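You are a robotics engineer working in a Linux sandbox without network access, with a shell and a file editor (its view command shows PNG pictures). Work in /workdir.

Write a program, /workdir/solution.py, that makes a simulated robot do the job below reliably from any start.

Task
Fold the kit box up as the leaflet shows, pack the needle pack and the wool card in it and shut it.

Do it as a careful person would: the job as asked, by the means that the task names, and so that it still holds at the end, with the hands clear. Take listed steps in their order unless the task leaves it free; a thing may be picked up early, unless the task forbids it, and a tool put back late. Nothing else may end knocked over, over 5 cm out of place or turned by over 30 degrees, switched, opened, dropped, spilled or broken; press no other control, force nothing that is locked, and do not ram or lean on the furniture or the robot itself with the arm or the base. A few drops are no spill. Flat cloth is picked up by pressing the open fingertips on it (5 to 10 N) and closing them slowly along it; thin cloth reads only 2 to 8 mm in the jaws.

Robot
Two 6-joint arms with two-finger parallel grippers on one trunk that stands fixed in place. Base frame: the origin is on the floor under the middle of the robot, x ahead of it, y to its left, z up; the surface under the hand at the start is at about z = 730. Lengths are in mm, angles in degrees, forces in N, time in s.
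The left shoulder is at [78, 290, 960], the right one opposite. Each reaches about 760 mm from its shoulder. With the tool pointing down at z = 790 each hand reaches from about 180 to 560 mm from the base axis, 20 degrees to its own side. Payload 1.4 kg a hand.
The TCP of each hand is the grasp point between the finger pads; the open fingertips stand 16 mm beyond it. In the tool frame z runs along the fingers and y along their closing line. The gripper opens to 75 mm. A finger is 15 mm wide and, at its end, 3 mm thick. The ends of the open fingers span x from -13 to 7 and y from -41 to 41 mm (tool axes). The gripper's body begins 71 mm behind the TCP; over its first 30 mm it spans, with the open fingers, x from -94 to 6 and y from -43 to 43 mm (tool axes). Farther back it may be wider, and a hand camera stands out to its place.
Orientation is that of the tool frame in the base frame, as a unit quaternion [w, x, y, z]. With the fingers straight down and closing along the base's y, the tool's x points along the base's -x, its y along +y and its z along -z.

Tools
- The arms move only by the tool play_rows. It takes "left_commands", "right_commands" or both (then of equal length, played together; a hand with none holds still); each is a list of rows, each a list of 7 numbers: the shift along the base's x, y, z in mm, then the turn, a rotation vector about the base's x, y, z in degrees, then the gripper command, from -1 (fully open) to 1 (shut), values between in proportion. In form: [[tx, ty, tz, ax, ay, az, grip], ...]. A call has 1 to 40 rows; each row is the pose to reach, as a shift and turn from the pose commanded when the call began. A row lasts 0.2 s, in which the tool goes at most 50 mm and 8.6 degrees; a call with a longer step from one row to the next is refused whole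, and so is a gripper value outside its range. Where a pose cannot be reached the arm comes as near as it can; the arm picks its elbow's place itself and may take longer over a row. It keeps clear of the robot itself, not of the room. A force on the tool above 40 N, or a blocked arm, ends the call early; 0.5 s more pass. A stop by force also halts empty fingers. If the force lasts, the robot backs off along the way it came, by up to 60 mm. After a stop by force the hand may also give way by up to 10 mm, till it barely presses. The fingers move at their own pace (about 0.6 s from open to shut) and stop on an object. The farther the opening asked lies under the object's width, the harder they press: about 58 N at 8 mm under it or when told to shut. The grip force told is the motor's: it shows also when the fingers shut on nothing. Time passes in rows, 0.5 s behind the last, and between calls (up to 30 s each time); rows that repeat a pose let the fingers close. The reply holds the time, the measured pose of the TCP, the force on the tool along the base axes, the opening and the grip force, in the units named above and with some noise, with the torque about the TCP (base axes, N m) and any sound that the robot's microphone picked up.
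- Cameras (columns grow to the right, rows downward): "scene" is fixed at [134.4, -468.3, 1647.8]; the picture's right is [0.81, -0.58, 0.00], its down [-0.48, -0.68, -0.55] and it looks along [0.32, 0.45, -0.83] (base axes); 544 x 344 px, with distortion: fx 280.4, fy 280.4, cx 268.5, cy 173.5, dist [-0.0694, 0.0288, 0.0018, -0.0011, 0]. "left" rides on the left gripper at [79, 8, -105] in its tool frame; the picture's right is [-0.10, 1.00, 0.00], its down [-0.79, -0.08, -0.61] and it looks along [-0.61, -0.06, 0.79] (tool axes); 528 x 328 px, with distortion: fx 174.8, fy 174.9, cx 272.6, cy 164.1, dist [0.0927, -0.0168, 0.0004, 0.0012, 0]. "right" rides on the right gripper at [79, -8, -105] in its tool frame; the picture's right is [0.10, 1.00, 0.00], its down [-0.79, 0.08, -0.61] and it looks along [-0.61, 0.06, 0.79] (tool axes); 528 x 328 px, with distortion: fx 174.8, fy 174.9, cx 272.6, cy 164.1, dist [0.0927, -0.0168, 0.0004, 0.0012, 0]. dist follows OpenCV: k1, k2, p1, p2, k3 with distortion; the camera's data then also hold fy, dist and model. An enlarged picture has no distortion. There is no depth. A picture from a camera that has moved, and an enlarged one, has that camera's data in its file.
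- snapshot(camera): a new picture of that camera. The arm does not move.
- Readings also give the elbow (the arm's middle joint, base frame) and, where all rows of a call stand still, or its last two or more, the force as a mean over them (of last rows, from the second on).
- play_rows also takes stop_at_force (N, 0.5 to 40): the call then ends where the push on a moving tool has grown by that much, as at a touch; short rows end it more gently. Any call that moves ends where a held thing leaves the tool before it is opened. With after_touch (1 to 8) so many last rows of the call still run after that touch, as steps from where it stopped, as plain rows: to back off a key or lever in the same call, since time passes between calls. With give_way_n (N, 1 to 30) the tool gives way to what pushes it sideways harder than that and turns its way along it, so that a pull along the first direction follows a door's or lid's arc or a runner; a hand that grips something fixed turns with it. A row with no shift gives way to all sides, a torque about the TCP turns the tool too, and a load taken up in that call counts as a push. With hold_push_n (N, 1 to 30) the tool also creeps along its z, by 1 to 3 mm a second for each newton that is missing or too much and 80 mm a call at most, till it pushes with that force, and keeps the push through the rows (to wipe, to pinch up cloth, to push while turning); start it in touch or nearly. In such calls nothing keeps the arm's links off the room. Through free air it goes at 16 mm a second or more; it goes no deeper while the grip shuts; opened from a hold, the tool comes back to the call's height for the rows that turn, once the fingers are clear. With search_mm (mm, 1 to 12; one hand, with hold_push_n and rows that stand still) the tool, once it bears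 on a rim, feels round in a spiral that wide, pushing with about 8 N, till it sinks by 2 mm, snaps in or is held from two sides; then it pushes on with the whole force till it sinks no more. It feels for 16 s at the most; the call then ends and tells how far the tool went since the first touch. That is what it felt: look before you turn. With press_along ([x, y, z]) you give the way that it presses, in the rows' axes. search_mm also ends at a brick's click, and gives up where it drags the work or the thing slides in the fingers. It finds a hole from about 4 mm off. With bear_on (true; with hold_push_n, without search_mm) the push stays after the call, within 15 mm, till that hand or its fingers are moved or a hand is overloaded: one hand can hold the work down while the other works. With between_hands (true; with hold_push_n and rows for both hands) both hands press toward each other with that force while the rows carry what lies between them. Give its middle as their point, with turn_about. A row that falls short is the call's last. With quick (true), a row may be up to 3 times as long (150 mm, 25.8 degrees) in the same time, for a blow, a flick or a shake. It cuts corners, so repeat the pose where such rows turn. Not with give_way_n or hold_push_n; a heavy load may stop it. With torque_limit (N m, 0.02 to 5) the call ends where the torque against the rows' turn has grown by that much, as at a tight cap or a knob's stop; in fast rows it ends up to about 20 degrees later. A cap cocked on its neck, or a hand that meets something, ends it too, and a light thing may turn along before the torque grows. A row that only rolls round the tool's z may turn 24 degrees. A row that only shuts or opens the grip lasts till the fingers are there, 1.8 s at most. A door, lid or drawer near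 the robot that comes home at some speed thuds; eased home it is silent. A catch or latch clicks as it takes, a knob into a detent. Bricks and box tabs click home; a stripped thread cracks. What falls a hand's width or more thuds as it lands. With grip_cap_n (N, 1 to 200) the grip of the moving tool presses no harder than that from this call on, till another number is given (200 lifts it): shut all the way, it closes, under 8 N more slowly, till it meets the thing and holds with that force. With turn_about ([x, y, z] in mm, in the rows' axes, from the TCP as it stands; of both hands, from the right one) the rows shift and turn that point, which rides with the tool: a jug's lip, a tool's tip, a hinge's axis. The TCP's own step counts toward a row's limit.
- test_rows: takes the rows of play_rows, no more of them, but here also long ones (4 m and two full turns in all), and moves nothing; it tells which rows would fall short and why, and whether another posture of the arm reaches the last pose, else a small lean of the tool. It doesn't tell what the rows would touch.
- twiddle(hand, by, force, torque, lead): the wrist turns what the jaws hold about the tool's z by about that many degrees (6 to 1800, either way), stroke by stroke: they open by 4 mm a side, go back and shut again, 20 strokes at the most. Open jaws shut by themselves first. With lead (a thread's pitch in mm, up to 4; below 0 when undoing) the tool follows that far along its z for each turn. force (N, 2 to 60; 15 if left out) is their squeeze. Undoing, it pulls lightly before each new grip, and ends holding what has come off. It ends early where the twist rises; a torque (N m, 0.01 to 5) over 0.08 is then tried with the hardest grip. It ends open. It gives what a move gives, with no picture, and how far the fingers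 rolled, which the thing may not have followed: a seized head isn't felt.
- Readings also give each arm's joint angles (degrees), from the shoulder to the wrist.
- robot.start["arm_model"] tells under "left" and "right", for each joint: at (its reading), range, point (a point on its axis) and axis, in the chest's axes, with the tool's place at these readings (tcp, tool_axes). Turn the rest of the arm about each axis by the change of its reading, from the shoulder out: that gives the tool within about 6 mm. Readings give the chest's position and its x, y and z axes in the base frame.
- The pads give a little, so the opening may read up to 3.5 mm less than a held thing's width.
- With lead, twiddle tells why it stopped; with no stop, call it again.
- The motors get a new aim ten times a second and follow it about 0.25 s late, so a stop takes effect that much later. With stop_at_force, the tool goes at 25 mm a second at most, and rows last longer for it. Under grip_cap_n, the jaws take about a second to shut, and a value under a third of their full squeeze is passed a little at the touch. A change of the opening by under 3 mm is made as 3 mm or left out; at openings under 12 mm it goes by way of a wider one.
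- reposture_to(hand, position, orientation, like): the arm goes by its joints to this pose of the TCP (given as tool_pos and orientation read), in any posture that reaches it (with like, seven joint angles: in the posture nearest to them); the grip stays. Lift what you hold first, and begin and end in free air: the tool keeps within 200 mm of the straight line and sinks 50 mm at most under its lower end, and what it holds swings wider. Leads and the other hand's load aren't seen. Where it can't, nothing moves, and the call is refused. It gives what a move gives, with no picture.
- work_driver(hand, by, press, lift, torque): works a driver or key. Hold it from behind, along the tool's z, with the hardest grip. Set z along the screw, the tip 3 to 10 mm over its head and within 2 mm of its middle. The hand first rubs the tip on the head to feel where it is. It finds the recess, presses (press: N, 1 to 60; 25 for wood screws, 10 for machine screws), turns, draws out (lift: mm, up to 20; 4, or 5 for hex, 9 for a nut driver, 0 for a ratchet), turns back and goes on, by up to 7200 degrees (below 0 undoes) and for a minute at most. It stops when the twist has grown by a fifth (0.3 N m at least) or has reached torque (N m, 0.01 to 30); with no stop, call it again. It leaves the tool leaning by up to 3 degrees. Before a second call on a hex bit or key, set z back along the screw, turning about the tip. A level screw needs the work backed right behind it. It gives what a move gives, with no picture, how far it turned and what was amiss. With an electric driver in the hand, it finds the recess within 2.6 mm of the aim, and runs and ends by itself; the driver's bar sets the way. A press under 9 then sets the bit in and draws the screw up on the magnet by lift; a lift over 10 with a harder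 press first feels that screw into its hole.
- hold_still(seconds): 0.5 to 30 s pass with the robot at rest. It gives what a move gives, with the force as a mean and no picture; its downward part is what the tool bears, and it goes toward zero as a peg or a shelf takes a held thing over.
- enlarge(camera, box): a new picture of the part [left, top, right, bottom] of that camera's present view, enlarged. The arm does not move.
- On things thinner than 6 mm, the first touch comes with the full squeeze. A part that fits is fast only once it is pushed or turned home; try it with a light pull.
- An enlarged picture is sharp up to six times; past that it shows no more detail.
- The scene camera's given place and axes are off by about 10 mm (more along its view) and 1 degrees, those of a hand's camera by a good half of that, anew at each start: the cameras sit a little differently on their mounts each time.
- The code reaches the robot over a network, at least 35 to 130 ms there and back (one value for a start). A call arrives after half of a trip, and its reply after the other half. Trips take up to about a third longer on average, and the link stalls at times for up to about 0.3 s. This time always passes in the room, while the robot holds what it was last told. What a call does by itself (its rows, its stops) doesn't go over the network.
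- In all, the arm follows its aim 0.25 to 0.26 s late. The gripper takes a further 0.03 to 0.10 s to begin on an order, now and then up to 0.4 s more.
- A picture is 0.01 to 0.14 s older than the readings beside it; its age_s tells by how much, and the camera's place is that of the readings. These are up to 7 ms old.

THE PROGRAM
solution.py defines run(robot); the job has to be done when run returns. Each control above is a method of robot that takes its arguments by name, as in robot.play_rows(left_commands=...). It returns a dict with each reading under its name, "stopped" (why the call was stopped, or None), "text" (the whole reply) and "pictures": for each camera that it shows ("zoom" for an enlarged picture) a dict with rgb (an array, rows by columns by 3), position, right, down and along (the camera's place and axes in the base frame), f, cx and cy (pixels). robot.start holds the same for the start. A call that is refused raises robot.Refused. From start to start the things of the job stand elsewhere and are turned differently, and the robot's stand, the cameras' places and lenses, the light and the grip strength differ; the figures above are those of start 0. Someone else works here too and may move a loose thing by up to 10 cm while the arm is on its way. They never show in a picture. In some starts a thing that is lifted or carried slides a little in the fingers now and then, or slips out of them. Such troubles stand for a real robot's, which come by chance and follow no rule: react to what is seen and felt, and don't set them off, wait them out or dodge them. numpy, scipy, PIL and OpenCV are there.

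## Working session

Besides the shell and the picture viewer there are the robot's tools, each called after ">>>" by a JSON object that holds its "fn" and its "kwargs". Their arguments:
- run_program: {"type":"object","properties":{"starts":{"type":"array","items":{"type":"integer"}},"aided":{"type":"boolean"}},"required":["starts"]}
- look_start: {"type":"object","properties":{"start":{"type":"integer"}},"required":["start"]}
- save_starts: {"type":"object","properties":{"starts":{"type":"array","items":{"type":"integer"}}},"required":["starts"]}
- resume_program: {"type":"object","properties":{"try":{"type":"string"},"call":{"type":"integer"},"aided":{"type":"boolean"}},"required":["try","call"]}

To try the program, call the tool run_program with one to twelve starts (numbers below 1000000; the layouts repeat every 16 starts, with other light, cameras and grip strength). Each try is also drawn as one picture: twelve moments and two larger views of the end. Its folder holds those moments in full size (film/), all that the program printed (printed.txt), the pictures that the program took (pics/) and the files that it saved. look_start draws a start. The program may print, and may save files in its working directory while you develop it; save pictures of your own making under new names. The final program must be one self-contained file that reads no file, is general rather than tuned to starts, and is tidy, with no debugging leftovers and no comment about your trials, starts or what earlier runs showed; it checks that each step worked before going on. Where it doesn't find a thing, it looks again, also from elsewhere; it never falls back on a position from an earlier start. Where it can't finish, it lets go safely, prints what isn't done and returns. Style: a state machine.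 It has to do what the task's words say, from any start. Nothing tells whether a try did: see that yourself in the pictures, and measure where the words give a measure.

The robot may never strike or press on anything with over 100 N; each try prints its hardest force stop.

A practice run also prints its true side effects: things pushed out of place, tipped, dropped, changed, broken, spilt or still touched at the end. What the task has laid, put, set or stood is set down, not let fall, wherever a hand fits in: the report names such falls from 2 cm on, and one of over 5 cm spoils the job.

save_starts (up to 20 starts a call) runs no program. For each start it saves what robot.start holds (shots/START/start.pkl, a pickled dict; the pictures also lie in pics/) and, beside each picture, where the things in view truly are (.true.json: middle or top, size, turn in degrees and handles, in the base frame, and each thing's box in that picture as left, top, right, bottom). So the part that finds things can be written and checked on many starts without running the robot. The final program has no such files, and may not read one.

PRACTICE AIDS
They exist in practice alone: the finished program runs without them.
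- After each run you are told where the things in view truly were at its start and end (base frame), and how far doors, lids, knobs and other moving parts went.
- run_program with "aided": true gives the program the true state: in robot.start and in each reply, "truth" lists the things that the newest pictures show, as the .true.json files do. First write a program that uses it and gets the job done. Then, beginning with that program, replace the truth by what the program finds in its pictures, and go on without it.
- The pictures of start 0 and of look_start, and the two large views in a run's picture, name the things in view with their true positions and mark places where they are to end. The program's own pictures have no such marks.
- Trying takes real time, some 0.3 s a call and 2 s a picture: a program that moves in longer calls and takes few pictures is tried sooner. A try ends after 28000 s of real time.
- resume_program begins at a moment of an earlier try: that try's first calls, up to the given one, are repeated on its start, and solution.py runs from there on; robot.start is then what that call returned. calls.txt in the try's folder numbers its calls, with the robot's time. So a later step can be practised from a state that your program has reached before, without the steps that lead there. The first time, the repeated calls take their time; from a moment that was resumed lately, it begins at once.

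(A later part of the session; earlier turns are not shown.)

```bash
cd /workdir; cat src/g_job.py; cat src/dev.py
```

```text
# ---------------------------------------------------------------- the job

LOOKOUTS = [(300, 180), (330, 430), (420, 120), (450, 350)]   # x, and y toward the hand's own side
SLOTS = {"needle pack": 36, "wool card": -19}                  # from the floor's middle toward the back wall

# state: what it achieves, how often it may run, and the creases that it works on
STATES = {
    "find_blank": ("finding the blank", 4, []),
    "calibrate": ("calibrating the arms on the blank", 4, []),
    "find_things": ("finding the needle pack and the wool card", 3, []),
    "make_room": ("making room for the blank", 8, []),
    "sides": ("folding the sides up", 24, ["left side", "right side"]),
    "ears": ("folding the ears in", 10, [name for name in CREASES if name.endswith("ear")]),
    "front_wall": ("folding the front wall up", 14, ["front wall", "inner wall"]),
    "wall_top": ("folding the wall top over", 5, ["front wall", "inner wall"]),
    "inner_wall": ("locking the inner wall", 8, ["front wall", "inner wall"]),
    "lid_creases": ("folding the wings and the flap of the lid", 32, ["left lid wing", "right lid wing", "lid flap"]),
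    "back_wall": ("folding the back wall up", 10, ["back wall", "lid"]),
    "pack": ("packing the box", 10, ["back wall"]),
    "shut": ("shutting the lid", 7, ["back wall", "lid"]),
}


def footprint(name, patch):
    """Discs (x, y, radius) that cover a thing."""
    length, width = THINGS[name][:2]
    return vec(*[(*(patch.place + t * length * heading(patch.heading))[:2], width / 2)
                 for t in np.linspace(-0.4, 0.4, 5)])


def takings(name, patch):
    """The poses that take a thing across its width, each with a mark for how upright it is."""
    width = THINGS[name][1]
    for flip, lean, roll in product((0, 180), (0, 10, 20, 30), (0, -8, 8, -16, 16)):
        side, raised = heading(patch.heading + flip), 4 + 6 * sind(lean) + 0.6 * width * abs(sind(roll))
        yield (-0.25 * lean - abs(roll), side,
               Aim(patch.place + raised * Z, turn(side * roll) @ leaning(side, lean), min(width + 24, OPEN)))


class Job(Folder):
    """The state machine. A state does one step, measures the result, and names the state to go on with."""

    def __init__(self, robot):
        super().__init__(robot)
        self.state, self.visits, self.shaken = "find_blank", Counter(), False
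        self.calibration, self.survey = None, []
        self.loose, self.packed = {}, set()

    def run(self):
        while self.state and self.visits[self.state] < STATES[self.state][1]:
            self.visits[self.state] += 1
            try:
                if self.shaken and STATES[self.state][2]:
                    self.look(self.front_hand if "front wall" in STATES[self.state][2] else self.lid_hand,
                              STATES[self.state][2])
                self.state, self.shaken = getattr(self, self.state)(), False
            except (Trouble, self.robot.Refused) as trouble:
                print(f"While {STATES[self.state][0]}: {trouble}.")
                self.shaken = True
                self.stand_clear()
        self.stand_clear()
        if self.state:
            print("Not done:", ", ".join(STATES[state][0] for state in list(STATES)[list(STATES).index(self.state):]))
        else:
            print("The box is folded, packed and shut.")

    def stand_clear(self):
        """Let go of the card, and take both hands out of the way."""
        for hand in HANDS:
            arm = self.arms[hand]
            try:
                if self.box and clearance(hand, Aim(*arm.pose(), arm.width, np.zeros(3)), self.box.cloud) < 10:
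                    arm.rest()
                    self.let_go(hand, min(arm.width + 15, OPEN), 50)
                self.park(hand)
            except (Trouble, self.robot.Refused) as trouble:
                print(f"While standing clear: {trouble}.")

    def angle(self, name):
        return self.box.angles[name]

    def survey_picture(self, hand, aim):
        self.travel(hand, aim)
        self.survey.append(self.picture(hand))
        return self.survey[-1]

    def measure_table(self, views):
        self.table_edge, self.far_limit = find_table_edge(views, self.box), self.box.cloud[:, 0].max() + 25

    def find_blank(self):
        self.box, views = None, []
        for x, y in LOOKOUTS:
            for hand, sign in zip(HANDS, (1, -1)):
                views.append(self.survey_picture(hand, Aim(vec(x, sign * y, 970), leaning(-X, 10), OPEN)))
            self.calibration = Calibration(self.arms, find_blank(views))
            if sum(self.calibration.add(view) for view in views):
                self.calibration.solve()
                self.box = self.calibration.box
                self.measure_table(views)
                return "calibrate"
        raise Trouble("the blank is not in sight")

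    def calibration_poses(self, hand, count):
        """Poses that show much of the blank and differ as much as they can in their joint angles."""
        aims = [aim for along, distance in product((-90, 50, 190), (250, 330))
                for aim in self.viewpoints(hand, self.box.place(0, along), distance)]
        aims = [aim for aim, (_, shown) in zip(aims, self.foresee(hand, Fit([], self.box), aims)) if shown > 170]
        if len(aims) < count:
            raise Trouble("the blank cannot be seen from enough sides")
        joints = vec(*[self.arms[hand].joints(aim)[0] for aim in aims])
        joints /= joints.std(0)
        chosen = [np.argmin(np.linalg.norm(joints - joints.mean(0), axis=1))]
        while len(chosen) < count:
            chosen.append(np.argmax(cdist(joints, joints[chosen]).min(1)))
        return [aims[i] for i in chosen[:1] + sorted(chosen[1:], key=lambda i: joints[i, 5])]

    def calibrate(self):
        calibration, views = self.calibration, []
        for hand in HANDS:
            self.park(other(hand))
            for index, aim in enumerate(self.calibration_poses(hand, 9)):
                views.append(self.survey_picture(hand, aim))
                if calibration.add(views[-1]) and index < 2:
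                    calibration.solve()
            calibration.apexes[hand] = views[-1], find_apexes(views[-9:])
        misses = calibration.solve()
        self.box = calibration.box
        good = Counter(view.arm.hand for (view, _, _), miss in zip(calibration.sightings, misses) if miss < 4)
        if min(good[hand] for hand in HANDS) < max(6, 0.4 * len(misses) - 1):
            return "find_blank"
        self.measure_table(views)
        return "find_things"

    def find_things(self):
        for name in THINGS:
            patches = [patch for view in self.survey for patch in view.find(name) if patch.whole or patch.cut]
            patches.sort(key=lambda patch: (not patch.whole, -patch.area))
            self.locate(name, [patch.place for patch in patches[:3]])
        self.look(self.lid_hand)
        return "make_room"

    def overlook(self, spot):
        """A picture of a spot on the table, from as nearly above it as a hand gets."""
        hand = "left" if spot[1] > 0 else "right"
        aims = self.viewpoints(hand, spot, 260) or self.viewpoints(hand, spot * (0.8, 0.9, 1), 330)
        self.travel(hand, best([(-(aim.R @ GAZE)[2], aim) for aim in aims], "look at the table"))
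        return self.picture(hand)

    def locate(self, name, hints):
        """Find a loose thing: first at the places hinted at, then all along the table."""
        for spot in [*hints, *[vec(x, y, TABLE) for x in (450, 560, 330) for y in (250, -250, 450, -450, 50)]]:
            for _ in range(3):
                patches = [patch for patch in self.overlook(spot).find(name) if patch.whole or patch.cut]
                if not patches:
                    break
                patch = max(patches, key=lambda patch: (patch.whole, patch.area))
                if patch.whole:
                    self.loose[name] = patch
                    return patch
                spot = patch.place
        raise Trouble(f"the {name} is not in sight")

    def space(self, at, discs=None):
        """How far the card would be from the loose things, or from other discs, if the box lay elsewhere."""
        if discs is None:
            discs = np.vstack([footprint(name, patch) for name, patch in self.loose.items()])
        card = (self.box.rim[0] - self.box.place(0, 0)) @ turn(Z * (self.box.yaw - at.yaw)) + (at.x, at.y, 0)
        return np.min(cdist(discs[:, :2], card[:, :2]) - discs[:, 2:])

    def take_up(self, hand, name, pick):
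        """Grip a thing. False if the jaws do not hold it."""
        _, width, height, _ = THINGS[name]
        self.park(other(hand))
        self.approach(hand, pick.but((height + 12) * Z))
        self.move(hand, pick, stride=12)
        self.settle(hand, within=1.5)
        return height - 6 < self.grip(hand, 0, cap=22) < width + 6

    def set_free(self, hand, name):
        arm = self.arms[hand]
        self.move(hand, arm.aim.but(width=min(max(arm.width, THINGS[name][1]) + 9, OPEN)))
        self.lift(hand, 60)

    def plan_shove(self, name, lane):
        """The hand, the grip and the shortest shift over bare table that get a thing out of the blank's lane."""
        patch, cells = self.loose[name], GRID[..., :2].reshape(-1, 2)
        discs = footprint(name, patch)
        bare = from_above(self.survey, "table") > 0.5 + 0.2 * from_above(self.survey, "open")
        taken = cells[~bare.ravel() & (cdist(cells, discs[:, :2]).min(1) > discs[0, 2] + 55)]
        hand, farthest = "left" if patch.place[1] > 0 else "right", max(self.far_limit - 30 - max(discs[:, 0]), 0)
        for shift in sorted((vec(*step, 0) for step in product(range(-240, 241, 20), repeat=2)), key=np.linalg.norm):
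            if (self.space(lane, discs + shift) > 42 and shift[0] <= farthest
                    and min(cdist(discs[:, :2] + t * shift[:2], taken).min() for t in (0.5, 1)) > discs[0, 2] + 25):
                options = [(mark, (hand, pick, shift)) for mark, _, pick in takings(name, patch)
                           if self.arms[hand].room([pick.but(way + up * Z) for way in (0, shift) for up in (0, 60)]) > 6]
                if options:
                    return best(options, f"shift the {name}")

    def make_room(self):
        sign = np.sign(self.box.back[1])
        lane = Box(np.clip(self.table_edge + 105, 385, 412), -15 * sign, 90 - 87 * sign)
        for name, patch in self.loose.items():
            plan = self.space(lane, footprint(name, patch)) < 27 and self.plan_shove(name, lane)
            if plan and self.visits["make_room"] < 6:
                hand, pick, shift = plan
                if self.take_up(hand, name, pick):
                    self.move(hand, pick.but(shift, width=0), stride=12)
                self.set_free(hand, name)
                self.locate(name, [patch.place + shift, patch.place])
                return "make_room"
        return "sides"

    def arrange(self, *shifts, x=405, least=None):
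        """Slide the box to where the hands work best, as far as the table and the loose things allow.

        That is at x, and by one of the shifts from the middle toward the lid's side; the farther from those, the
        nearer to the robot, down to the least x. True if the box was moved.
        """
        box, sign, options = self.box, np.sign(self.box.back[1]), []
        x, least = min(x, self.far_limit - 140), least or np.clip(self.table_edge + 105, 375, 412)
        for y, nearer, turned in product(range(-200, 201, 10), (0, 20, 40), (0, -7, 7, -14, 14)):
            off = min(abs(y - sign * shift) for shift in shifts)
            goal = Box(max(least, x - off / 2 - nearer), y, 90 - 87 * sign + turned, box.angles)
            cost = off + 1.5 * nearer + 8 * abs(turned) + 0.2 * abs(y - box.y) + 6 * max(0, 35 - self.space(goal))
            options.append((cost, goal))
        for _, goal in sorted(options, key=lambda option: option[0]):
            offs = vec(goal.x - box.x, goal.y - box.y, wrapped(goal.yaw - box.yaw))
            if np.all(abs(offs) < vec(18, 40, 6) / (1 + self.shaken)):
                return False
            if min(self.space(box.toward(goal, t)) for t in np.linspace(0, 1, 9)) > min(12, self.space(box) - 1):
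                self.slide(goal)
                self.look(self.lid_hand)
                return True
        return False

    def arrange_for(self, name, *shifts):
        """Slide the box to where a flap on its far side is in reach, or one on its near side lies on the table."""
        if (self.box.middle(name) - self.box.place(0, 0)) @ self.box.away > 0:
            return self.arrange(*shifts, x=390, least=max(self.table_edge + 55, 340))
        x = np.clip(self.table_edge + 160, 400, 475)
        return self.arrange(*shifts, x=x, least=x)

    def sides(self):
        low = [name for name in self.box.pair("side") if self.angle(name) < 85]
        if not low:
            return "ears"
        name = low[0]
        if self.arrange_for(name, 120, -120):
            pass
        elif self.angle(name) < 45:
            self.look(self.stroke(name, HANDS, [along * self.box.back for along in (-25, 0, 25)], 130), [name])
        else:
            hand = self.sweep_side(name, 25 if self.angle(name) > 75 else 23)
            self.look(hand, [name], [ear for ear in CREASES if PANELS[ear][0] == name])
        return "sides"

    def fold_ears(self, hand, names, holding_places):
        peaks = {name: 157 + 7 * (self.angle(name) > 60) for name in names}
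        ways = [self.ear_way(hand, name, peaks[name]) for name in names]
        self.travel(hand, self.above(hand, ways[0][0]))
        self.hold(other(hand), holding_places, sum(ways, []), 10)
        for name in names:
            self.fold_ear(hand, name, peaks[name])
        self.lift(other(hand), 40)
        self.look(hand, names, self.box.pair("side"))

    def ears(self):
        for hand, end, shift, holding in ((self.lid_hand, "back", 50, -140), (self.front_hand, "front", -50, 190)):
            names = [name for name in self.box.pair(f"{end} ear") if self.angle(name) < 85]
            if names:
                if not self.arrange(shift):
                    self.fold_ears(hand, names, [self.box.place(0, holding, CARD)])
                return "ears"
        return "sides" if min(map(self.angle, self.box.pair("side"))) < 80 else "front_wall"

    def front_wall(self):
        hand = self.front_hand
        if self.angle("front wall") > 35:
            return "wall_top"
        if self.arrange(-50):
            pass
        elif self.angle("front wall") + self.angle("inner wall") > 21:
            self.pull_front(hand)
            self.look(hand, ["front wall", "inner wall"])
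        else:
            self.stroke("inner wall", [hand], [-20 * self.box.away], 160, widest=6)
            self.look(hand, ["inner wall"])
        return "front_wall"

    def wall_top(self):
        self.bend_wall_top(self.front_hand)
        self.look(self.front_hand, ["front wall", "inner wall"], ["wall top"])
        return "inner_wall" if self.angle("wall top") + self.angle("inner wall") > 42 else "wall_top"

    def inner_wall(self):
        hand = self.front_hand
        if self.angle("front wall") < 78:
            self.clicks = 0
            self.lock_front(hand)
            self.look(hand, ["front wall"])
        if self.angle("front wall") < 78:
            self.box = self.box.but({"wall top": 50, "inner wall": 45})
            self.look(hand, ["front wall", "inner wall"])
            return "inner_wall" if self.angle("wall top") + self.angle("inner wall") > 55 else "wall_top"
        for across, force in ((0, 16), (-45, 20), (45, 20), (0, 25)):
            if self.clicks < 2:
                self.press_wall_top(hand, across, force)
        self.box = self.box.but(LOCKED)
        self.look(hand, ["front wall"], [*self.box.pair("side"), *self.box.pair("back ear")])
        return "lid_creases" if self.angle("front wall") > 83 and self.clicks >= 2 else "inner_wall"

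    def lid_creases(self):
        hand, low = self.lid_hand, [name for name in self.box.pair("lid wing") if self.angle(name) < 86]
        if low:
            if not self.arrange_for(low[0], -50):
                self.look(self.stroke(low[0], [hand], [-10 * self.box.back], 167), low[:1])
        elif self.angle("lid flap") >= 62:
            return "back_wall"
        elif not self.arrange(-30):
            self.stroke("lid flap", [hand], [-15 * self.box.away], 128 + 6 * (self.angle("lid flap") > 54))
            self.look(hand, ["lid flap"])
        return "lid_creases"

    def back_wall(self):
        hand, ears = self.lid_hand, self.box.pair("back ear")
        if self.angle("back wall") > 33:
            return "pack"
        sprung, flat = [name for name in ears if self.angle(name) < 82], self.angle("back wall") < 5
        if flat and self.arrange(30 if sprung else -30):
            pass
        elif flat and sprung:
            self.fold_ears(hand, sprung, [self.box.place(0, -71, 55)])
        elif self.angle("back wall") < 8:
            self.lift_lid(hand)
            self.look(hand, ["back wall"], ["lid"])
        else:
            self.sweep_lid(hand)
            self.look(hand, ["back wall"], ["lid"])
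        return "back_wall"

    def plan_transfer(self, name, patch):
        """The hand, and its poses that take a thing and set it in its slot."""
        box, options = self.box, []
        shift = box.place(0, SLOTS[name], CARD) - patch.place
        for hand, (mark, side, pick) in product(HANDS, takings(name, patch)):
            put = pick.but(shift, R=turn(Z * (bearing(-box.away) - bearing(side))) @ pick.R, width=THINGS[name][1] + 8)
            room = self.arms[hand].room([pick, pick.but(40 * Z), put, put.but(75 * Z)])
            if room > 2:
                space = min(clearance(hand, aim, box.standing) for aim in (pick, put, put.but(75 * Z)))
                options.append((2 * min(room, 12) + 1.5 * min(space, 4) + mark, (hand, pick, put)))
        return best(options, f"put the {name} in")

    def transfer(self, name):
        """Put a thing in its slot. Gives the hand."""
        hand, pick, put = self.plan_transfer(name, self.locate(name, [self.loose[name].place]))
        height = THINGS[name][2]
        if self.take_up(hand, name, pick):
            self.carrying = [vec(*pick.R.T @ (vec(x, y, TABLE + 12) - pick.tcp), radius)
                             for x, y, radius in footprint(name, self.loose[name])]
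            try:
                self.approach(hand, self.above(hand, put.but(width=0)), within=1.5)
                self.move(hand, put.but(10 * Z, width=0), put.but(-2 * Z, width=0), stride=12)
            except Trouble:
                if self.arms[hand].width > height - 6:
                    self.travel(hand, pick.but(width=0))
            self.carrying = []
        self.set_free(hand, name)
        return hand

    def lies_inside(self, name):
        """Whether a thing lies lengthwise on the floor of the box."""
        box = self.box
        for patch in self.overlook(box.place(0, SLOTS[name])).find(name, TABLE + CARD):
            offset = patch.place - box.place(0, SLOTS[name])
            if (abs(offset @ box.away) < 28 and abs(offset @ box.back) < 18
                    and abs(sind(patch.heading - box.yaw)) < 0.3):
                return True
        return False

    def pack(self):
        for name in SLOTS:
            if name not in self.packed:
                self.look(self.transfer(name))
                if self.lies_inside(name):
                    self.packed.add(name)
                return "pack"
        return "shut"

    def shut(self):
        gape = 180 - self.angle("back wall") - self.angle("lid")
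        if self.angle("back wall") > 82 and gape < 2 + self.visits["shut"]:
            return None
        if gape < 20:
            self.press_lid(self.lid_hand)
        else:
            self.shut_lid(self.lid_hand)
        self.look(self.front_hand, ["back wall", "lid"])
        return "shut"


def run(robot):
    Job(robot).run()


# ================================================================ DEV ONLY
import pickle,os,glob,time as _time,traceback,sys as _sys
from PIL import Image
np.set_printoptions(precision=1,suppress=True,linewidth=220)
MOCK=os.getcwd().startswith('/tmp/mk')
_LOG=open('log.txt','w');_V=open('calls_log.txt','w')
def log(*a): print(*a,file=_LOG,flush=True);print(*a,file=_V,flush=True)
def vlog(*a): print(*a,file=_V,flush=True)
def things(r):
    t=r.get('truth') or [];t=t['things'] if isinstance(t,dict) else t
    return {x['name']:x for x in t}
def ab(n): return ''.join(w[0] for w in n.split())
TRUTH={}
def tstr(names=None):
    k=TRUTH.get('kit box')
    if not k: return ''
    return f"{[int(x) for x in k['centre'][:2]]} {k.get('yaw')} t{k.get('tilt')} "+' '.join(ab(n[8:])+'='+str(round(x['now'])) for n,x in sorted(TRUTH.items()) if 'now' in x and abs(x['now'])>2.5 and (names is None or n[8:] in names))
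_take=Body.take
def take(s,r):
    s.calls=getattr(s,'calls',0)+1;s.now=r.get('time_s');s.last=r
    TRUTH.update(things(r))
    odd=[l for l in r['text'].split('\n') if l and not l.startswith(('time_s','left_','right_','chest ','left joints allow','right joints allow','taken','stops so far','stopped','picture'))]
    out=_take(s,r)
    st=[f for f in traceback.extract_stack() if f.name not in('take','play','move','move_both','<listcomp>','w','grip','wait','work')];where='/'.join(f.name for f in st[-2:])+':'+str(st[-1].lineno)
    if (odd or r.get('stopped')) : (vlog if 'left the tool' in str(r.get('stopped')) else log)('  NOTE',where,(r.get('stopped') or '')[11:(160 if 'limit' in str(r.get('stopped')) else 70)],*[o[:110] for o in odd])
    if s.box and not MOCK:
        B=turn(Z*s.box.yaw);h=[h for h in HANDS if np.linalg.norm(s.arms[h].place()[:2]-(s.box.x,s.box.y))<380 and s.arms[h].place()[2]<920]
        vlog(f'   #{s.calls}',where,*[f"{x[0]}{(s.arms[x].place(s.arms[x].aim.point)-s.box.place(0,0))@B} m{s.arms[x].miss()[0]@B} w{s.arms[x].width:.0f} F{np.linalg.norm(r[x+'_force']):.0f} L{np.linalg.norm(getattr(s.arms[x],'goal',s.arms[x].command)[0]-s.arms[x].reading[0]):.0f}" for x in h],'|',tstr(STATES[s.state or 'shut'][2]+['wall top'] or None))
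    return out
Body.take=take
_picture=Mover.picture
class Spy:
    def __init__(s,r): s.r=r
    def __getattr__(s,n): return getattr(s.r,n)
    def snapshot(s,**k):
        s.shot=s.r.snapshot(**k);TRUTH.update(things(s.shot));return s.shot
def picture(s,hand,*a):
    v=_picture(s,hand,*a);s.calls+=1
    if not MOCK: pickle.dump({'pic':s.robot.shot['pictures'][hand],'truth':dict(TRUTH),'hand':hand,'box':s.box and (s.box.x,s.box.y,s.box.yaw,s.box.angles),'other':s.balls(other(hand)),'edge':s.table_edge,'arms':{h:dict(vars(a),aim=None) for h,a in s.arms.items()}},open(f'p{s.calls:04d}.pkl','wb'))
    return v
Mover.picture=picture
def wrap(cls,name,after):
    f=getattr(cls,name)
    def w(s,*a,**k):
        c=getattr(s,'calls',0);r=f(s,*a,**k);after(s,r,c,*a,**k);return r
    setattr(cls,name,w)
wrap(Arm,'order',lambda s,r,c,a:setattr(s,'goal',r))
def after_look(s,r,c,hand,folded=(),touched=()):
    b=s.box;k=TRUTH.get('kit box');T=lambda n:TRUTH.get('kit box '+n,{}).get('now',np.nan)
    e=f"err{vec(b.x-k['centre'][0],b.y-k['centre'][1],wrapped(b.yaw-k['yaw']))}" if k and not MOCK else ''
    log(f'  see {hand[0]} ({b.x:.0f},{b.y:.0f},{b.yaw:.0f})',e,*[f"{ab(n)}={b.angles[n]:.0f}"+(f"/{T(n):.0f}" if e else '') for n in(*folded,*touched)],f'q{FIT.share:.2f}/{FIT.count}/{len(FIT.views)}')
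wrap(Mover,'look',after_look)
def keep_fit(s,*a,**k):
    global FIT
    if s.values[3:s.size].size==0 or not('FIT' in globals() and FIT.views is s.views and FIT.n==len(s.views) and FIT.share>s.share): FIT=s;s.n=len(s.views)
wrap(Fit,'refine',keep_fit)
wrap(Folder,'plan_stroke',lambda s,r,c,name,*a:log(f"  stroke {ab(name)} {r[0][0]} cam{(r[1].side@(s.box.back+s.box.away)):+.0f} tilt{r[1].tilt} roll{r[1].roll:.0f} d{r[1].foot:.0f} peak{r[1].peak:.0f} N{min(-s.arms[r[0]].bearable(x)[2] for x in r[1].way):.0f} room{s.arms[r[0]].room(r[1].way):.0f}"))
wrap(Folder,'slide',lambda s,r,c,g:log(f'  slide to ({g.x:.0f},{g.y:.0f},{g.yaw:.0f})'))
for _n in('sweep_side','fold_ear','pull_front','bend_wall_top','lock_front','lift_lid','sweep_lid','shut_lid'): wrap(Folder,_n,lambda s,r,c,*a,_n=_n:log(' ',_n,f'#{c}-{s.calls}'))
if MOCK: wrap(Folder,'press_wall_top',lambda s,*a:setattr(s,'clicks',2))
def after_locate(s,r,c,name,hints):
    t=TRUTH.get(name);log('  found',name,r.place[:2],round(r.heading),t and vec(*(r.place[:2]-t['centre'][:2]),(r.heading-t['yaw']+90)%180-90),f'calls {s.calls-c}')
wrap(Job,'locate',after_locate)
wrap(Job,'plan_shove',lambda s,r,c,name,l:log('  shove',name,r and (r[0],r[2])))
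wrap(Job,'plan_transfer',lambda s,r,c,name,p:log('  transfer',name,r[0],r[1].R[:,2]*10))
wrap(Job,'lies_inside',lambda s,r,c,name:log('  inside',name,r,TRUTH.get(name)and(TRUTH[name]['centre'],TRUTH[name]['yaw'],TRUTH[name]['tilt'])))
_solve=Calibration.solve
def solve(s):
    m=_solve(s)
    if len(s.apexes)==2: log('  calib',len(m),m)
    return m
Calibration.solve=solve
wrap(Job,'calibrate',lambda s,r,c:log('  edge',s.table_edge,'far',round(s.far_limit),r,vec(s.box.x,s.box.y,s.box.yaw),tstr()))
def plain(o):
    if isinstance(o,(Aim,Arm,Box,View)): return ('OBJ',type(o).__name__,{k:plain(v) for k,v in vars(o).items() if k not in('frames','rim','cloud','standing','rgb','light','tint','things','table','card')})
    if isinstance(o,Patch): return ('PATCH',tuple(o))
    if type(o) is dict: return {k:plain(v) for k,v in o.items()}
    return o
def unplain(o):
    if type(o) is tuple and len(o) and isinstance(o[0],str):
        if o[0]=='PATCH': return Patch(*o[1])
        x=globals()[o[1]].__new__(globals()[o[1]]);vars(x).update(unplain(o[2]));return x
    if type(o) is dict: return {k:unplain(v) for k,v in o.items()}
    return o
class Stop(BaseException): pass
STOP_AT=None;MAXV={};CHANGE=lambda s:None
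def state_hook(name):
    f=getattr(Job,name)
    def w(s):
        if s.visits[name]==1: log(f'== {name} #{getattr(s,"calls",0)} t={getattr(s,"now",0)} real={_time.time()-T0:.0f}',tstr())
        if name not in('find_blank','calibrate','find_things','make_room') and not MOCK:
            pickle.dump((plain({k:v for k,v in vars(s).items() if k not in('robot','calibration','survey','last')}),dict(TRUTH)),open(f'st_{s.now:.1f}.pkl','wb'));vlog('STATE',name,s.calls,s.now)
        if name==STOP_AT or s.visits[name]>MAXV.get(name,99): raise Stop
        try: return f(s)
        except Exception as e:
            log('  TROUBLE',repr(e),[f'{x.name}:{x.lineno}' for x in traceback.extract_tb(e.__traceback__)][1:]);raise
    setattr(Job,name,w)
for _n in STATES: state_hook(_n)
T0=_time.time()
def run(robot):
    global JOB
    JOB=job=Job(Spy(robot));TRUTH.update(things(robot.start));t=robot.start['time_s']
    if t>0:
        for f in sorted([f for f in glob.glob('/workdir/runs/*/st_*.pkl') if abs(float(f.split('st_')[-1][:-4])-t)<1.5],key=lambda f:(round(abs(float(f.split('st_')[-1][:-4])-t),1),f)):
            d,T=pickle.load(open(f,'rb'));d=unplain(d)
            if max(np.linalg.norm(d['arms'][h].reading[0]-robot.start[h+'_tool_pos']) for h in HANDS)<2: break
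        else: raise RuntimeError(f'no state for {t}')
        vars(job).update(d);TRUTH.update(T);job.visits.clear();log('resumed',f)
        for h in HANDS: job.framing[h].arm=job.arms[h];vars(job.arms[h]).setdefault('unsure',False)
        CHANGE(job)
    try: job.run()
    except Stop: pass
    log('END',job.state,f'#{job.calls} t={job.now} real={_time.time()-T0:.0f}',tstr(),*[(TRUTH[n]['centre'],TRUTH[n]['yaw']) for n in THINGS if n in TRUTH and not MOCK])
```

```bash
cd /workdir; cat src/b_arm.py src/e_move.py
```

```text
# ---------------------------------------------------------------- motion

TIP = vec(0, 0, 16)
OPEN = 75.0
LAG_ALLOWED, LAG_PER_NEWTON = 44.0, 4.0


class Aim:
    """A true pose for one point of the tool, an opening, and a force to exert with that point."""

    def __init__(self, place, R, width=None, point=TIP, force=(0, 0, 0)):
        self.place, self.R, self.width = np.asarray(place, float), R, width
        self.point, self.force = np.asarray(point, float), np.asarray(force, float)

    @property
    def tcp(self):
        return self.place - self.R @ self.point

    def but(self, shift=(0, 0, 0), **changes):
        new = Aim(**{**vars(self), **changes})
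        new.place = new.place + shift
        return new

    def about(self, point):
        return self.but(place=self.tcp + self.R @ point, point=point)

    def steps_to(self, goal, stride, swing):
        start = self.about(goal.point)
        rotation = rotvec(goal.R @ start.R.T)
        count = int(np.ceil(max(np.linalg.norm(goal.place - start.place) / stride, np.linalg.norm(rotation) / swing,
                                np.linalg.norm(goal.force - start.force) / 5, 1e-6)))
        width = start.width if goal.width is None else goal.width
        return [Aim(start.place + (goal.place - start.place) * t, turn(rotation * t) @ start.R, width, goal.point,
                    start.force + (goal.force - start.force) * t) for t in np.arange(1, count + 1) / count]


class Arm:
    """One arm: how its readings relate to the truth, and what it was last told."""

    def __init__(self, hand, reply):
        self.hand = hand
        self.errors = np.zeros(18)   # joint zeros, the foot's shift and turn, the camera's shift and turn
        self.command = read_pose(reply, hand)
        self.q = inverse(hand, *self.command)[0]
        self.play = 0.0
        self.drift = np.zeros(6)
        self.trim = np.zeros(6)
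        self.unsure = False          # after a stop, the commanded pose is known only roughly
        self.read(reply)
        self.aim = Aim(*self.pose(), self.width, np.zeros(3))

    def read(self, reply):
        self.reading = read_pose(reply, self.hand)
        q = inverse(self.hand, *self.reading)[0]
        self.play = np.clip(self.play + (q[0] - self.q[0]) / BASE_PLAY, -1, 1)
        self.q, self.width = q, float(reply[self.hand + "_width"])

    def true_pose(self, q, play, errors):
        p, R, _ = forward(self.hand, q + errors[:6] - BASE_PLAY * play * np.eye(6)[0])
        foot, tilt = arm_foot(self.hand), turn(errors[9:12])
        return foot + errors[6:9] + tilt @ (p - foot), tilt @ R

    def pose(self):
        return self.true_pose(self.q, self.play, self.errors)

    def place(self, point=TIP):
        p, R = self.pose()
        return p + R @ point

    def joints(self, aim):
        foot, tilt = arm_foot(self.hand), turn(self.errors[9:12])
        q, room = inverse(self.hand, foot + tilt.T @ (aim.tcp - foot - self.errors[6:9]), tilt.T @ aim.R)
        q = q - self.errors[:6]
        return q, min(room, joint_room(q))

    def room(self, aims):
        """How far these aims are from the limits of the joints and from the trunk, also as commanded."""
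        least = np.inf
        for aim in aims:
            q, room = self.joints(aim)
            if room < 0:
                return room
            if aim.force.any():
                q = q + give(self.hand, q, aim.point, self.bearable(aim))
            least = min(least, room, joint_room(q), trunk_gap(self.hand, cover(*forward(self.hand, q), aim.width)))
        return least

    def aim_at(self, q, width):
        return Aim(*self.true_pose(q, 0, self.errors), width, np.zeros(3)).about(TIP)

    def reachable(self, aim):
        """The aim, or one near it that is within the limits of the joints and off the trunk."""
        for _ in range(12):
            q, room = self.joints(aim)
            if room < 3:
                q[2] = max(q[2], FOREARM_BEND + 14)
                q = np.clip(q, JOINT_RANGE[:, 0] + 3, JOINT_RANGE[:, 1] - 3)
                aim = self.aim_at(q, aim.width)
            if trunk_gap(self.hand, cover(*forward(self.hand, q), aim.width)) > 16:
                break
            aim = aim.but(8 * X + 5 * Z)
        return aim

    def bearable(self, aim):
        """As much of an aim's force as the arm exerts before its lag makes it count as blocked."""
        q = self.joints(aim)[0]
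        beyond = forward(self.hand, q + give(self.hand, q, aim.point, aim.force))[0] - forward(self.hand, q)[0]
        excess = np.linalg.norm(beyond) - LAG_PER_NEWTON * np.linalg.norm(aim.force)
        return aim.force * LAG_ALLOWED / max(LAG_ALLOWED, excess)

    def rest(self):
        """Take the measured pose as the aim."""
        self.aim = Aim(*self.pose(), self.aim.width, np.zeros(3))
        self.trim[:] = self.drift[:] = 0

    def regain(self):
        """In free air, tell the commanded pose from the reading."""
        self.command, self.unsure = forward(self.hand, self.q + FRICTION_LAG * self.drift)[:2], False

    def path(self, aims, stride=30, swing=6):
        steps = [self.aim]
        for aim in aims:
            steps += steps[-1].steps_to(aim, stride, swing)
        return steps[1:]

    def order(self, aim):
        """The pose to command so that friction and the soft joints leave the tool at the aim."""
        q = self.joints(aim)[0]
        self.drift = np.clip(self.drift + (q - self.joints(self.aim)[0]) / 0.15, -1, 1)
        self.aim = aim
        lead = FRICTION_LAG * self.drift + self.trim
        lead[0] += BASE_PLAY * self.drift[0]
        if aim.force.any():
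            lead += give(self.hand, q, aim.point, self.bearable(aim))
        return forward(self.hand, q + lead)[:2]

    def miss(self):
        p, R = self.pose()
        return self.aim.place - p - R @ self.aim.point, rotvec(self.aim.R @ R.T)

    def correct(self):
        lag = self.joints(self.aim)[0] - self.q
        lag[0] += BASE_PLAY * self.play
        off = abs(lag) > vec(0.07, 0.08, 0.1, 0.2, 0.2, 0.3)
        self.drift[off] = np.sign(lag[off])
        self.trim[off] = np.clip(self.trim + lag, -2.5, 2.5)[off]


class Body:
    """Both arms, moved along true poses."""

    def __init__(self, robot):
        self.robot = robot
        self.arms = {hand: Arm(hand, robot.start) for hand in HANDS}
        self.carrying = []   # balls, in the tool frame, that cover what a hand carries
        self.clicks = 0

    def take(self, reply):
        self.clicks += sum(line.count("click") for line in reply["text"].splitlines() if line.startswith("heard"))
        for arm in self.arms.values():
            arm.read(reply)
        return reply

    def move(self, hand, *aims, **options):
        self.move_both({hand: aims}, **options)

    def move_both(self, aims, stride=30, swing=6, **options):
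        paths = {hand: self.arms[hand].path(way, stride, swing) for hand, way in aims.items()}
        for hand, path in paths.items():
            if min(self.arms[hand].joints(aim)[1] for aim in path) < -2:
                raise Trouble(f"the {hand} hand cannot reach a pose that it needs")
        count = max(map(len, paths.values()))
        for first in range(0, count, 20):
            self.play({hand: [path[min(i, len(path) - 1)] for i in range(first, min(first + 20, count))]
                       for hand, path in paths.items()}, options)

    def play(self, paths, options):
        """One call of rows. Card that slips from between the jaws is no reason to stop."""
        arms = [self.arms[hand] for hand in paths]
        poses, steps_done = [[arm.command for arm in arms]], []
        rows = {arm.hand + "_commands": [] for arm in arms}
        for index, aims in enumerate(zip(*paths.values())):
            goals = [arm.order(aim) for arm, aim in zip(arms, aims)]
            steps = [(p - p0, rotvec(R @ R0.T)) for (p0, R0), (p, R) in zip(poses[-1], goals)]
            parts = 1 + int(max(max(np.linalg.norm(d) / 48, np.linalg.norm(r) / 8.4) for d, r in steps))
            for t in np.arange(1, parts + 1) / parts:
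                steps_done.append(index)
                for arm, (p0, R0), (d, r) in zip(arms, poses[-1], steps):
                    row = [*(p0 + d * t - arm.command[0]), *rotvec(turn(r * t) @ R0 @ arm.command[1].T),
                           np.clip(1 - 2 * arm.aim.width / OPEN, -1, 1)]
                    rows[arm.hand + "_commands"].append([float(v) for v in row])
            poses.append(goals)
        reply = self.take(self.robot.play_rows(**rows, **options))
        stopped, short = reply["stopped"], re.findall(r"short by ([\d.]+) mm", reply["text"])
        for arm, goal in zip(arms, poses[-1]):
            arm.command = goal
            arm.unsure |= bool(short)
        if stopped:
            for arm in self.arms.values():
                arm.command, arm.unsure = arm.reading, True
            if "left the tool" in stopped and not self.carrying:
                row = re.search(r"row (\d+)", stopped)
                first = steps_done[min(int(row.group(1)), len(steps_done)) - 1] if row else -1
                rest = {hand: path[first:] for hand, path in paths.items()}
                count = len(rest[arms[0].hand])
                return self.play({hand: rest.get(hand, [arm.aim] * count) for hand, arm in self.arms.items()
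                                  if hand in rest or arm.aim.force.any()}, options)
            for arm in self.arms.values():
                arm.rest()
            raise Trouble("the robot stopped a move")
        if max(map(float, short), default=0) > 20:
            raise Trouble("a move fell short")

    def settle(self, *hands, within=1.0):
        """Work off what the tool trails its aim by, in free air."""
        for _ in range(4):
            late = [self.arms[hand] for hand in hands
                    if any(np.linalg.norm(m) > within * k for m, k in zip(self.arms[hand].miss(), (1, 0.8)))]
            if not late:
                return
            for arm in late:
                arm.correct()
            self.play({arm.hand: [arm.aim] for arm in late}, {})

    def grip(self, hand, width, cap=None):
        options = {} if cap is None else {"grip_cap_n": cap}
        self.move(hand, self.arms[hand].aim.but(width=width), **options)
        return self.arms[hand].width

    def wait(self, seconds):
        self.take(self.robot.hold_still(seconds=seconds))


# ---------------------------------------------------------------- getting about and looking

GAZE = vec(-sind(18), 0, cosd(18))   # the middle of what the fingers leave free of the picture


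def fingertip(R, toward, width, tilt=0):
    """The tool point at the end of the pad of the finger that lies toward a direction; if tilted, its low corner."""
    return vec(6 * np.sign(tilt), np.sign(R[:, 1] @ toward) * width / 2, 16)


def leaning(camera_side, lean, toward=None):
    """The tool pointing down, with its wrist leant toward a direction (by default the camera's side)."""
    toward = camera_side if toward is None else toward
    return turn(np.cross(Z, toward) * lean) @ tool_axes(-Z, camera_side)


def clearance(hand, aim, points):
    balls = bulk(hand, aim)[:-5]
    return np.min(cdist(balls[:, :3], points) - balls[:, 3:], initial=100)


def best(options, what):
    """The choice with the highest score among (score, choice) pairs."""
    if not options:
        raise Trouble(f"no way was found to {what}")
    return max(options, key=lambda option: option[0])[1]


class Mover(Body):
    """Free moves round the box, and pictures that keep its model true."""

    def __init__(self, robot):
        super().__init__(robot)
        self.box = None
        self.table_edge, self.far_limit = 0.0, np.inf
        self.framing = {}

    def balls(self, hand):
        return bulk(hand, self.arms[hand].aim)

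    def holding(self, hand):
        return self.arms[hand].aim.force.any()

    def above(self, hand, aim, margin=20):
        """The aim, lifted till the hand and its load pass over the box and over low things."""
        load = [(*(aim.tcp + aim.R @ ball[:3]), ball[3]) for ball in self.carrying]
        balls = np.vstack([bulk(hand, aim)[:-5], *load])
        lift = np.max(TABLE + (0 if load else 45) + balls[:, 3] - balls[:, 2])
        if self.box:
            cloud = self.box.cloud
            reach = (balls[:, 3:] + margin) ** 2 - cdist(balls[:, :2], cloud[:, :2], "sqeuclidean")
            lift = max(lift, np.max(np.where(reach > 0, cloud[:, 2] + np.sqrt(abs(reach)) - balls[:, 2:3], 0)))
        return aim.but(max(lift, 0) * Z)

    def route(self, hand, aim):
        """Up, across by the joints, and down to an aim. The arm draws in where it gets no higher as it is."""
        arm, options = self.arms[hand], []
        start, end = (arm.reachable(self.above(hand, a.about(TIP).but(force=(0, 0, 0))))
                      for a in (arm.aim.but(width=max(arm.aim.width, aim.width)), aim))
        q0, q1 = arm.joints(start)[0], arm.joints(end)[0]
        count = int(max(abs(q1 - q0).max() / 7, np.linalg.norm(end.place - start.place) / 30)) + 2
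        for bow in (0, 50, 100, 150):
            across = [arm.aim_at(q, start.width) for q in np.linspace(q0, q1, count)]
            across = [a.but(bow * min(1, 2.5 * t, 2.5 - 2.5 * t) * unit((arm_foot(hand) - a.place) * (1, 1, 0)))
                      for a, t in zip(across, np.linspace(0, 1, count))]
            heights = np.maximum([self.above(hand, a).place[2] for a in across], min(start.place[2], end.place[2]))
            heights = np.minimum(np.maximum.accumulate(heights), np.maximum.accumulate(heights[::-1])[::-1])
            way = [arm.reachable(a.but((heights[max(i - 1, 0):i + 2].max() - a.place[2]) * Z))
                   for i, a in enumerate(across)]
            lack = sum(self.above(hand, a, 14).place[2] - a.place[2] for a in way)
            options.append((-lack - bow / 20, [a.but(width=aim.width) for a in way]))
            if lack < 3:
                break
        return [start.but(width=arm.aim.width), *best(options, "get across"), end, aim]

    def travel(self, hand, aim, yielding=False):
        """Go to an aim through free air. The other hand makes way first, unless it holds the box."""
        arm = self.arms[hand]
        if arm.unsure:
            self.lift(hand, 30)
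            arm.regain()
        way = self.route(hand, aim)
        if not yielding and not self.holding(other(hand)):
            if min(gap(bulk(hand, step), self.balls(other(hand))) for step in way) < 25:
                self.park(other(hand))
        arm.trim[:] = 0
        self.move(hand, *way, aim, stride=40, swing=7.5)
        if arm.unsure:
            arm.regain()
            self.move(hand, aim)

    def park(self, hand):
        place = arm_foot(hand) * (1, 1.6, 1) + 190 * X
        aim = Aim(place - 15 * Z, leaning(unit(arm_foot(hand) - place), 0), OPEN)
        if np.linalg.norm(self.arms[hand].place() - aim.place) > 30:
            self.travel(hand, aim, yielding=True)

    def approach(self, hand, aim, within=2.0):
        self.travel(hand, aim)
        self.settle(hand, within=within)

    def lift(self, hand, by=40):
        arm = self.arms[hand]
        eased = arm.aim.but(force=(0, 0, 0))
        self.move(hand, eased, arm.reachable(eased.but(by * Z)))

    def let_go(self, hand, width=30, by=45):
        """Open the jaws and draw them back along the fingers."""
        arm = self.arms[hand]
        self.move(hand, arm.aim.but(force=(0, 0, 0), width=width))
        self.move(hand, arm.reachable(arm.aim.but(-by * arm.aim.R[:, 2])))

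    def picture(self, hand, table_edge=-np.inf):
        picture = self.robot.snapshot(camera=hand)["pictures"][hand]
        view = View(self.arms[hand], picture, self.balls(other(hand)), table_edge)
        if self.arms[hand].width > OPEN - 3:
            self.framing[hand] = view
        return view

    def viewpoints(self, hand, target, distance):
        """The free poses from which a hand's camera faces a target."""
        arm, home, aims = self.arms[hand], bearing(arm_foot(hand) - target), []
        holder = self.balls(other(hand)) if self.holding(other(hand)) else None
        for side, lean, roll in product(range(-105, 106, 35), (-15, 5, 25, 42), (-28, 0, 28)):
            R = turn(heading(home + side) * roll) @ leaning(heading(home + side), lean)
            aim = Aim(target, R, OPEN, HAND_CAMERA + distance * GAZE).about(TIP)
            if arm.room([aim]) > 4:
                aim = self.above(hand, aim, 30)
                balls = bulk(hand, aim)
                if (arm.room([aim]) > 4 and trunk_gap(hand, balls) > 20
                        and np.max(balls[:-5, 0] + balls[:-5, 3]) < self.far_limit
                        and (holder is None or gap(balls, holder) > 35)):
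                    aims.append(aim)
        return aims

    def foresee(self, hand, fit, aims):
        return fit.foresee([self.framing[hand].imagined(aim) for aim in aims], self.balls(other(hand)), self.table_edge)

    def look(self, hand, folded=(), touched=()):
        """Measure where the box lies, the creases that were just folded, and those that may have shifted a little.

        A crease that shows poorly keeps its expected angle, unless the pictures speak against it.
        """
        arm, views, tried = self.arms[hand], [], []
        creases = {**dict.fromkeys(touched, 6.0), **dict.fromkeys(folded, 25.0)}
        wanted = vec(1, 1, 0.4, *[1.2 if name in folded else 4 for name in creases])
        fit = Fit(views, self.box, creases)
        if not self.holding(other(hand)):
            self.park(other(hand))
        for _ in range(5):
            box = fit.box
            target = 0.3 * box.place(0, 0) + 0.7 * np.mean([box.middle(name) for name in folded or ["floor"]], axis=0)
            aims = self.viewpoints(hand, target, 240) or self.viewpoints(hand, target, 360)
            aims = [aim for aim in aims if all(abs(arm.joints(aim)[0] - q).max() > 12 for q in tried)] or aims
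            options = [(-np.sum((doubt / wanted) ** 2) - 0.004 * abs(arm.joints(aim)[0] - arm.q).max(), aim)
                       for aim, (doubt, _) in zip(aims, self.foresee(hand, fit, aims))]
            self.travel(hand, best(options, "look at the box"))
            views.append(self.picture(hand, self.table_edge))
            tried.append(arm.q)
            fit, expected = Fit(views, self.box, creases).search().refine(), Fit(views, self.box, creases).refine()
            if expected.share > fit.share + 0.04 and expected.count > fit.count:
                fit = expected
            if fit.share < 0.7:
                views = views[-1:]
                moved = Fit(views, self.box, place=(40, 40, 16)).search((1, 0.5, 0.25, 0.12)).box
                fit = Fit(views, moved, creases).search().refine()
            if fit.share >= 0.7 and fit.count > 40:
                doubts = np.sqrt(np.diag(fit.covariance))
                self.box = fit.box.but({name: self.box.angles[name] for name in creases})
                if len(views) > 2 or len(views) > bool(folded) and np.all(doubts < 2 * wanted):
                    self.box = fit.box.but({name: self.box.angles[name] for name, change, doubt
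                                            in zip(creases, fit.values[3:], doubts[3:]) if abs(change) < 2 * doubt > 6})
                    return
        raise Trouble("the box does not show as it should")
```

```bash
cd /workdir; cat src/c_box.py; cat runs/082*/log.txt | tail -60
```

```text
# ---------------------------------------------------------------- the box

CARD = 3.0


def mirrored(outline):
    return [(-u, v) for u, v in outline[::-1]]


_SIDE = [(86.5, -73.4), (137.5, -73.4), (137.5, 73.4), (86.5, 73.4)]
_FRONT_EAR = [(89.8, -132.3), (126, -132.3), (135.7, -113), (135.7, -73.4), (89.8, -73.4)]
_BACK_EAR = [(90, 73.4), (136, 73.4), (136, 111.3), (125.7, 131), (90, 131)]
_WING = [(82, 133.5), (83.3, 133.5), (91.3, 135.4), (99.5, 141), (107.6, 150.4), (116.6, 163.8), (125.3, 180.3),
         (125.6, 246.6), (82, 263.4)]
_INNER = [(30, -182), (32, -184.9), (63.5, -184.9), (65, -182), (80.5, -182), (83.8, -134.5)]

# name: parent, a point on the crease, the way out from the crease, outline; all on the flat blank,
# with u across it and v toward the lid
PANELS = {
    "floor": (None, (0, 0), (0, 1), [(-86.5, -76.5), (86.5, -76.5), (86.5, 76.5), (-86.5, 76.5)]),
    "left side": ("floor", (-86.5, 0), (-1, 0), mirrored(_SIDE)),
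    "right side": ("floor", (86.5, 0), (1, 0), _SIDE),
    "left front ear": ("left side", (-113, -73.4), (0, -1), mirrored(_FRONT_EAR)),
    "right front ear": ("right side", (113, -73.4), (0, -1), _FRONT_EAR),
    "left back ear": ("left side", (-113, 73.4), (0, 1), mirrored(_BACK_EAR)),
    "right back ear": ("right side", (113, 73.4), (0, 1), _BACK_EAR),
    "front wall": ("floor", (0, -76.5), (0, -1), [(-88.2, -127.5), (88.2, -127.5), (88.2, -76.5), (-88.2, -76.5)]),
    "wall top": ("front wall", (0, -127.5), (0, -1),
                 [(-84.2, -134.5), (84.2, -134.5), (84.2, -127.5), (-84.2, -127.5)]),
    "inner wall": ("wall top", (0, -134.5), (0, -1), _INNER + mirrored(_INNER)),
    "back wall": ("floor", (0, 76.5), (0, 1), [(-86.5, 76.5), (86.5, 76.5), (86.5, 127.5), (-86.5, 127.5)]),
    "lid": ("back wall", (0, 127.5), (0, 1), [(-83.3, 127.5), (83.3, 127.5), (83.3, 270.5), (-83.3, 270.5)]),
    "left lid wing": ("lid", (-82, 213), (-1, 0), mirrored(_WING)),
    "right lid wing": ("lid", (82, 213), (1, 0), _WING),
    "lid flap": ("lid", (0, 270.5), (0, 1), [(-77.4, 270.5), (77.4, 270.5), (66, 312.5), (-66, 312.5)]),
}
CREASES = list(PANELS)[1:]
FRONT = ["front wall", "wall top", "inner wall"]
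LOCKED = dict(zip(FRONT, (90, 85, 95)))
SHUT = {"back wall": 89, "lid": 92, "lid flap": 86}


def _rim():
    """Points round every panel: panel number, place, and the outward normal, on the flat blank."""
    rows = []
    for index, (_, _, _, outline) in enumerate(PANELS.values()):
        corners = vec(*outline)
        sense = np.sign(cv2.contourArea(corners.astype("f4"), True))
        for a, b in zip(corners, np.roll(corners, -1, 0)):
            count, (du, dv) = int(np.linalg.norm(b - a) / 5) + 1, unit(b - a) * sense
            rows += [(index, *(a + (b - a) * i / count), 0, dv * (i > 0), -du * (i > 0), 0) for i in range(count)]
    rows = vec(*rows)
    return rows[:, 0].astype(int), rows[:, 1:4], rows[:, 4:]


def _faces():
    """Points across every panel: panel number and place on the flat blank."""
    rows = vec(*[(index, u, v, 0) for index, (_, _, _, outline) in enumerate(PANELS.values())
                 for u in range(-132, 133, 12) for v in range(-180, 313, 12)
                 if cv2.pointPolygonTest(np.float32(outline), (u, v), False) > 0])
    return rows[:, 0].astype(int), rows[:, 1:]


RIM_PANEL, RIM, RIM_NORMAL = _rim()
FACE_PANEL, FACE = _faces()


def springback(peak):
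    """The angle at which a crease comes to rest after it was bent to a peak."""
    return max(0.0, 0.62 * (peak - 12))


class Crease:
    """A crease in space: a point on it, the way its flap would lie unfolded, and its parent's inner normal."""

    def __init__(self, point, out, up, length, angle):
        self.point, self.out, self.up, self.length, self.angle = point, out, up, length, angle

    def radial(self, angle):
        return self.out * cosd(angle) + self.up * sind(angle)

    def normal(self, angle):
        return self.up * cosd(angle) - self.out * sind(angle)

    def at(self, angle, radius):
        return self.point + radius * self.radial(angle)

    def face(self, angle, radius):
        """A point on the outer face of the flap."""
        return self.at(angle, radius) - CARD / 2 * self.normal(angle)


class Box:
    """Where the blank lies and how far each crease is folded."""

    def __init__(self, x, y, yaw, angles=None):
        self.x, self.y, self.yaw = x, y, yaw
        self.angles = dict(angles or {name: 0.0 for name in CREASES})

    def but(self, angles):
        return Box(self.x, self.y, self.yaw, {**self.angles, **angles})

    @property
    def back(self):
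        return heading(self.yaw + 90)

    @property
    def away(self):
        return heading(self.yaw) * np.sign(cosd(self.yaw))

    def pair(self, part):
        """The names of the two panels of a kind, the one farther from the robot first."""
        return [f"{side} {part}" for side in (("right", "left") if cosd(self.yaw) > 0 else ("left", "right"))]

    def toward(self, goal, share):
        return Box(self.x + (goal.x - self.x) * share, self.y + (goal.y - self.y) * share,
                   self.yaw + wrapped(goal.yaw - self.yaw) * share, self.angles)

    def place(self, away, back, up=0.0):
        """A point counted from the floor's middle: away from the robot, toward the lid, and up from the table."""
        return vec(self.x, self.y, TABLE + up) + away * self.away + back * self.back

    @cached_property
    def frames(self):
        """For each panel the turn and shift that take flat blank points (u, v, 0) into the base frame."""
        frames = {}
        for name, (parent, point, (du, dv), _) in PANELS.items():
            if parent is None:
                frames[name] = turn(Z * self.yaw), vec(self.x, self.y, TABLE + CARD / 2)
                continue
            R, t = frames[parent]
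            fold, pivot = turn(vec(dv, -du, 0) * self.angles[name]), vec(*point, 0)
            frames[name] = R @ fold, t + R @ (pivot - fold @ pivot)
        return frames

    def placed(self, panels, points):
        R, t = (np.array(part)[panels] for part in zip(*self.frames.values()))
        return np.einsum("nij,nj->ni", R, points) + t

    @cached_property
    def rim(self):
        """The rim points in space, their outward normals, and the normals of their panels."""
        points = self.placed(RIM_PANEL, RIM)
        return points, self.placed(RIM_PANEL, RIM + RIM_NORMAL) - points, self.placed(RIM_PANEL, RIM + Z) - points

    @cached_property
    def cloud(self):
        """Points all over the card."""
        return np.vstack([self.rim[0], self.placed(FACE_PANEL, FACE)])

    @cached_property
    def standing(self):
        """The points of the card that stand above the table."""
        return self.cloud[self.cloud[:, 2] > TABLE + 12]

    def middle(self, name):
        return self.rim[0][RIM_PANEL == list(PANELS).index(name)].mean(0)

    def crease(self, name, shift=(0, 0, 0)):
        parent, point, out, outline = PANELS[name]
        R, t = self.frames[parent]
        length = 47.5 if name == "inner wall" else max((vec(*corner) - point) @ out for corner in outline)
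        return Crease(t + R @ vec(*point, 0) + shift, R @ vec(*out, 0), R[:, 2], length, self.angles[name])

    def flap(self, name, shift=(0, 0, 0)):
        """A level crease, with its flap's angle counted from the table."""
        crease, out = self.crease(name, shift), turn(Z * self.yaw) @ vec(*PANELS[name][2], 0)
        radial = crease.radial(crease.angle)
        slope = (np.degrees(np.arctan2(radial[2], radial @ out)) + 30) % 360 - 30
        return Crease(crease.point, out, Z, crease.length, slope)
resumed /workdir/runs/081_start7/st_1277.4.pkl
== inner_wall #607 t=1277.4 real=520 [401, -51] 2.0 t0 fw=48 iw=16 lbe=91 lfe=91 ls=89 rbe=92 rfe=92 rs=85 wt=30
  lock_front #607-638
  see r (406,-50,2) err[5.7 0.7 0.2] fw=89/90 q0.93/341/2
  see r (406,-51,2) err[5.6 0.5 0.2] fw=89/90 rs=91/88 ls=90/90 rbe=96/91 lbe=90/91 q0.97/344/2
  see r (406,-51,2) err[5.5 0.4 0.2] fw=89/90 rs=91/88 ls=90/90 rbe=96/91 lbe=90/91 q0.98/356/2
  see r (406,-51,2) err[5.5 0.1 0.2] fw=89/89 rs=91/88 ls=90/90 rbe=97/91 lbe=90/91 q0.98/349/2
  see r (406,-51,2) err[5.7 0.1 0.2] fw=88/89 rs=90/88 ls=90/90 rbe=96/91 lbe=90/91 q0.97/344/2
  see r (405,-48,2) err[ 5.3  3.9 -0. ] fw=47/52 rs=89/87 ls=90/90 rbe=96/91 lbe=90/91 q0.83/308/2
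  lock_front #789-845
  see r (404,-37,3) err[5.2 1.  0.4] fw=49/53 q0.81/343/2
  see r (405,-36,4) err[6.  2.3 0.5] fw=51/53 iw=45/69 q0.91/276/2
  lock_front #858-892
  see r (403,-39,3) err[ 4.5 -0.   0.5] fw=50/53 q0.79/326/2
  see r (404,-37,4) err[4.9 2.4 0.5] fw=51/53 iw=47/71 q0.92/276/2
  lock_front #904-935
  see r (403,-40,3) err[ 4.6 -0.3  0.4] fw=50/53 q0.80/322/2
  see r (403,-36,3) err[4.8 4.4 0.5] fw=50/53 iw=47/72 q0.92/276/2
END inner_wall #949 t=1848.3 real=794 [398, -40] 3.0 t0 fw=53 iw=72 lbe=91 lfe=90 ls=90 rbe=91 rfe=89 rs=87 wt=27 ([488.0, 358.0, 739.0], -7.0) ([560.0, -330.0, 740.0], 102.0)
```

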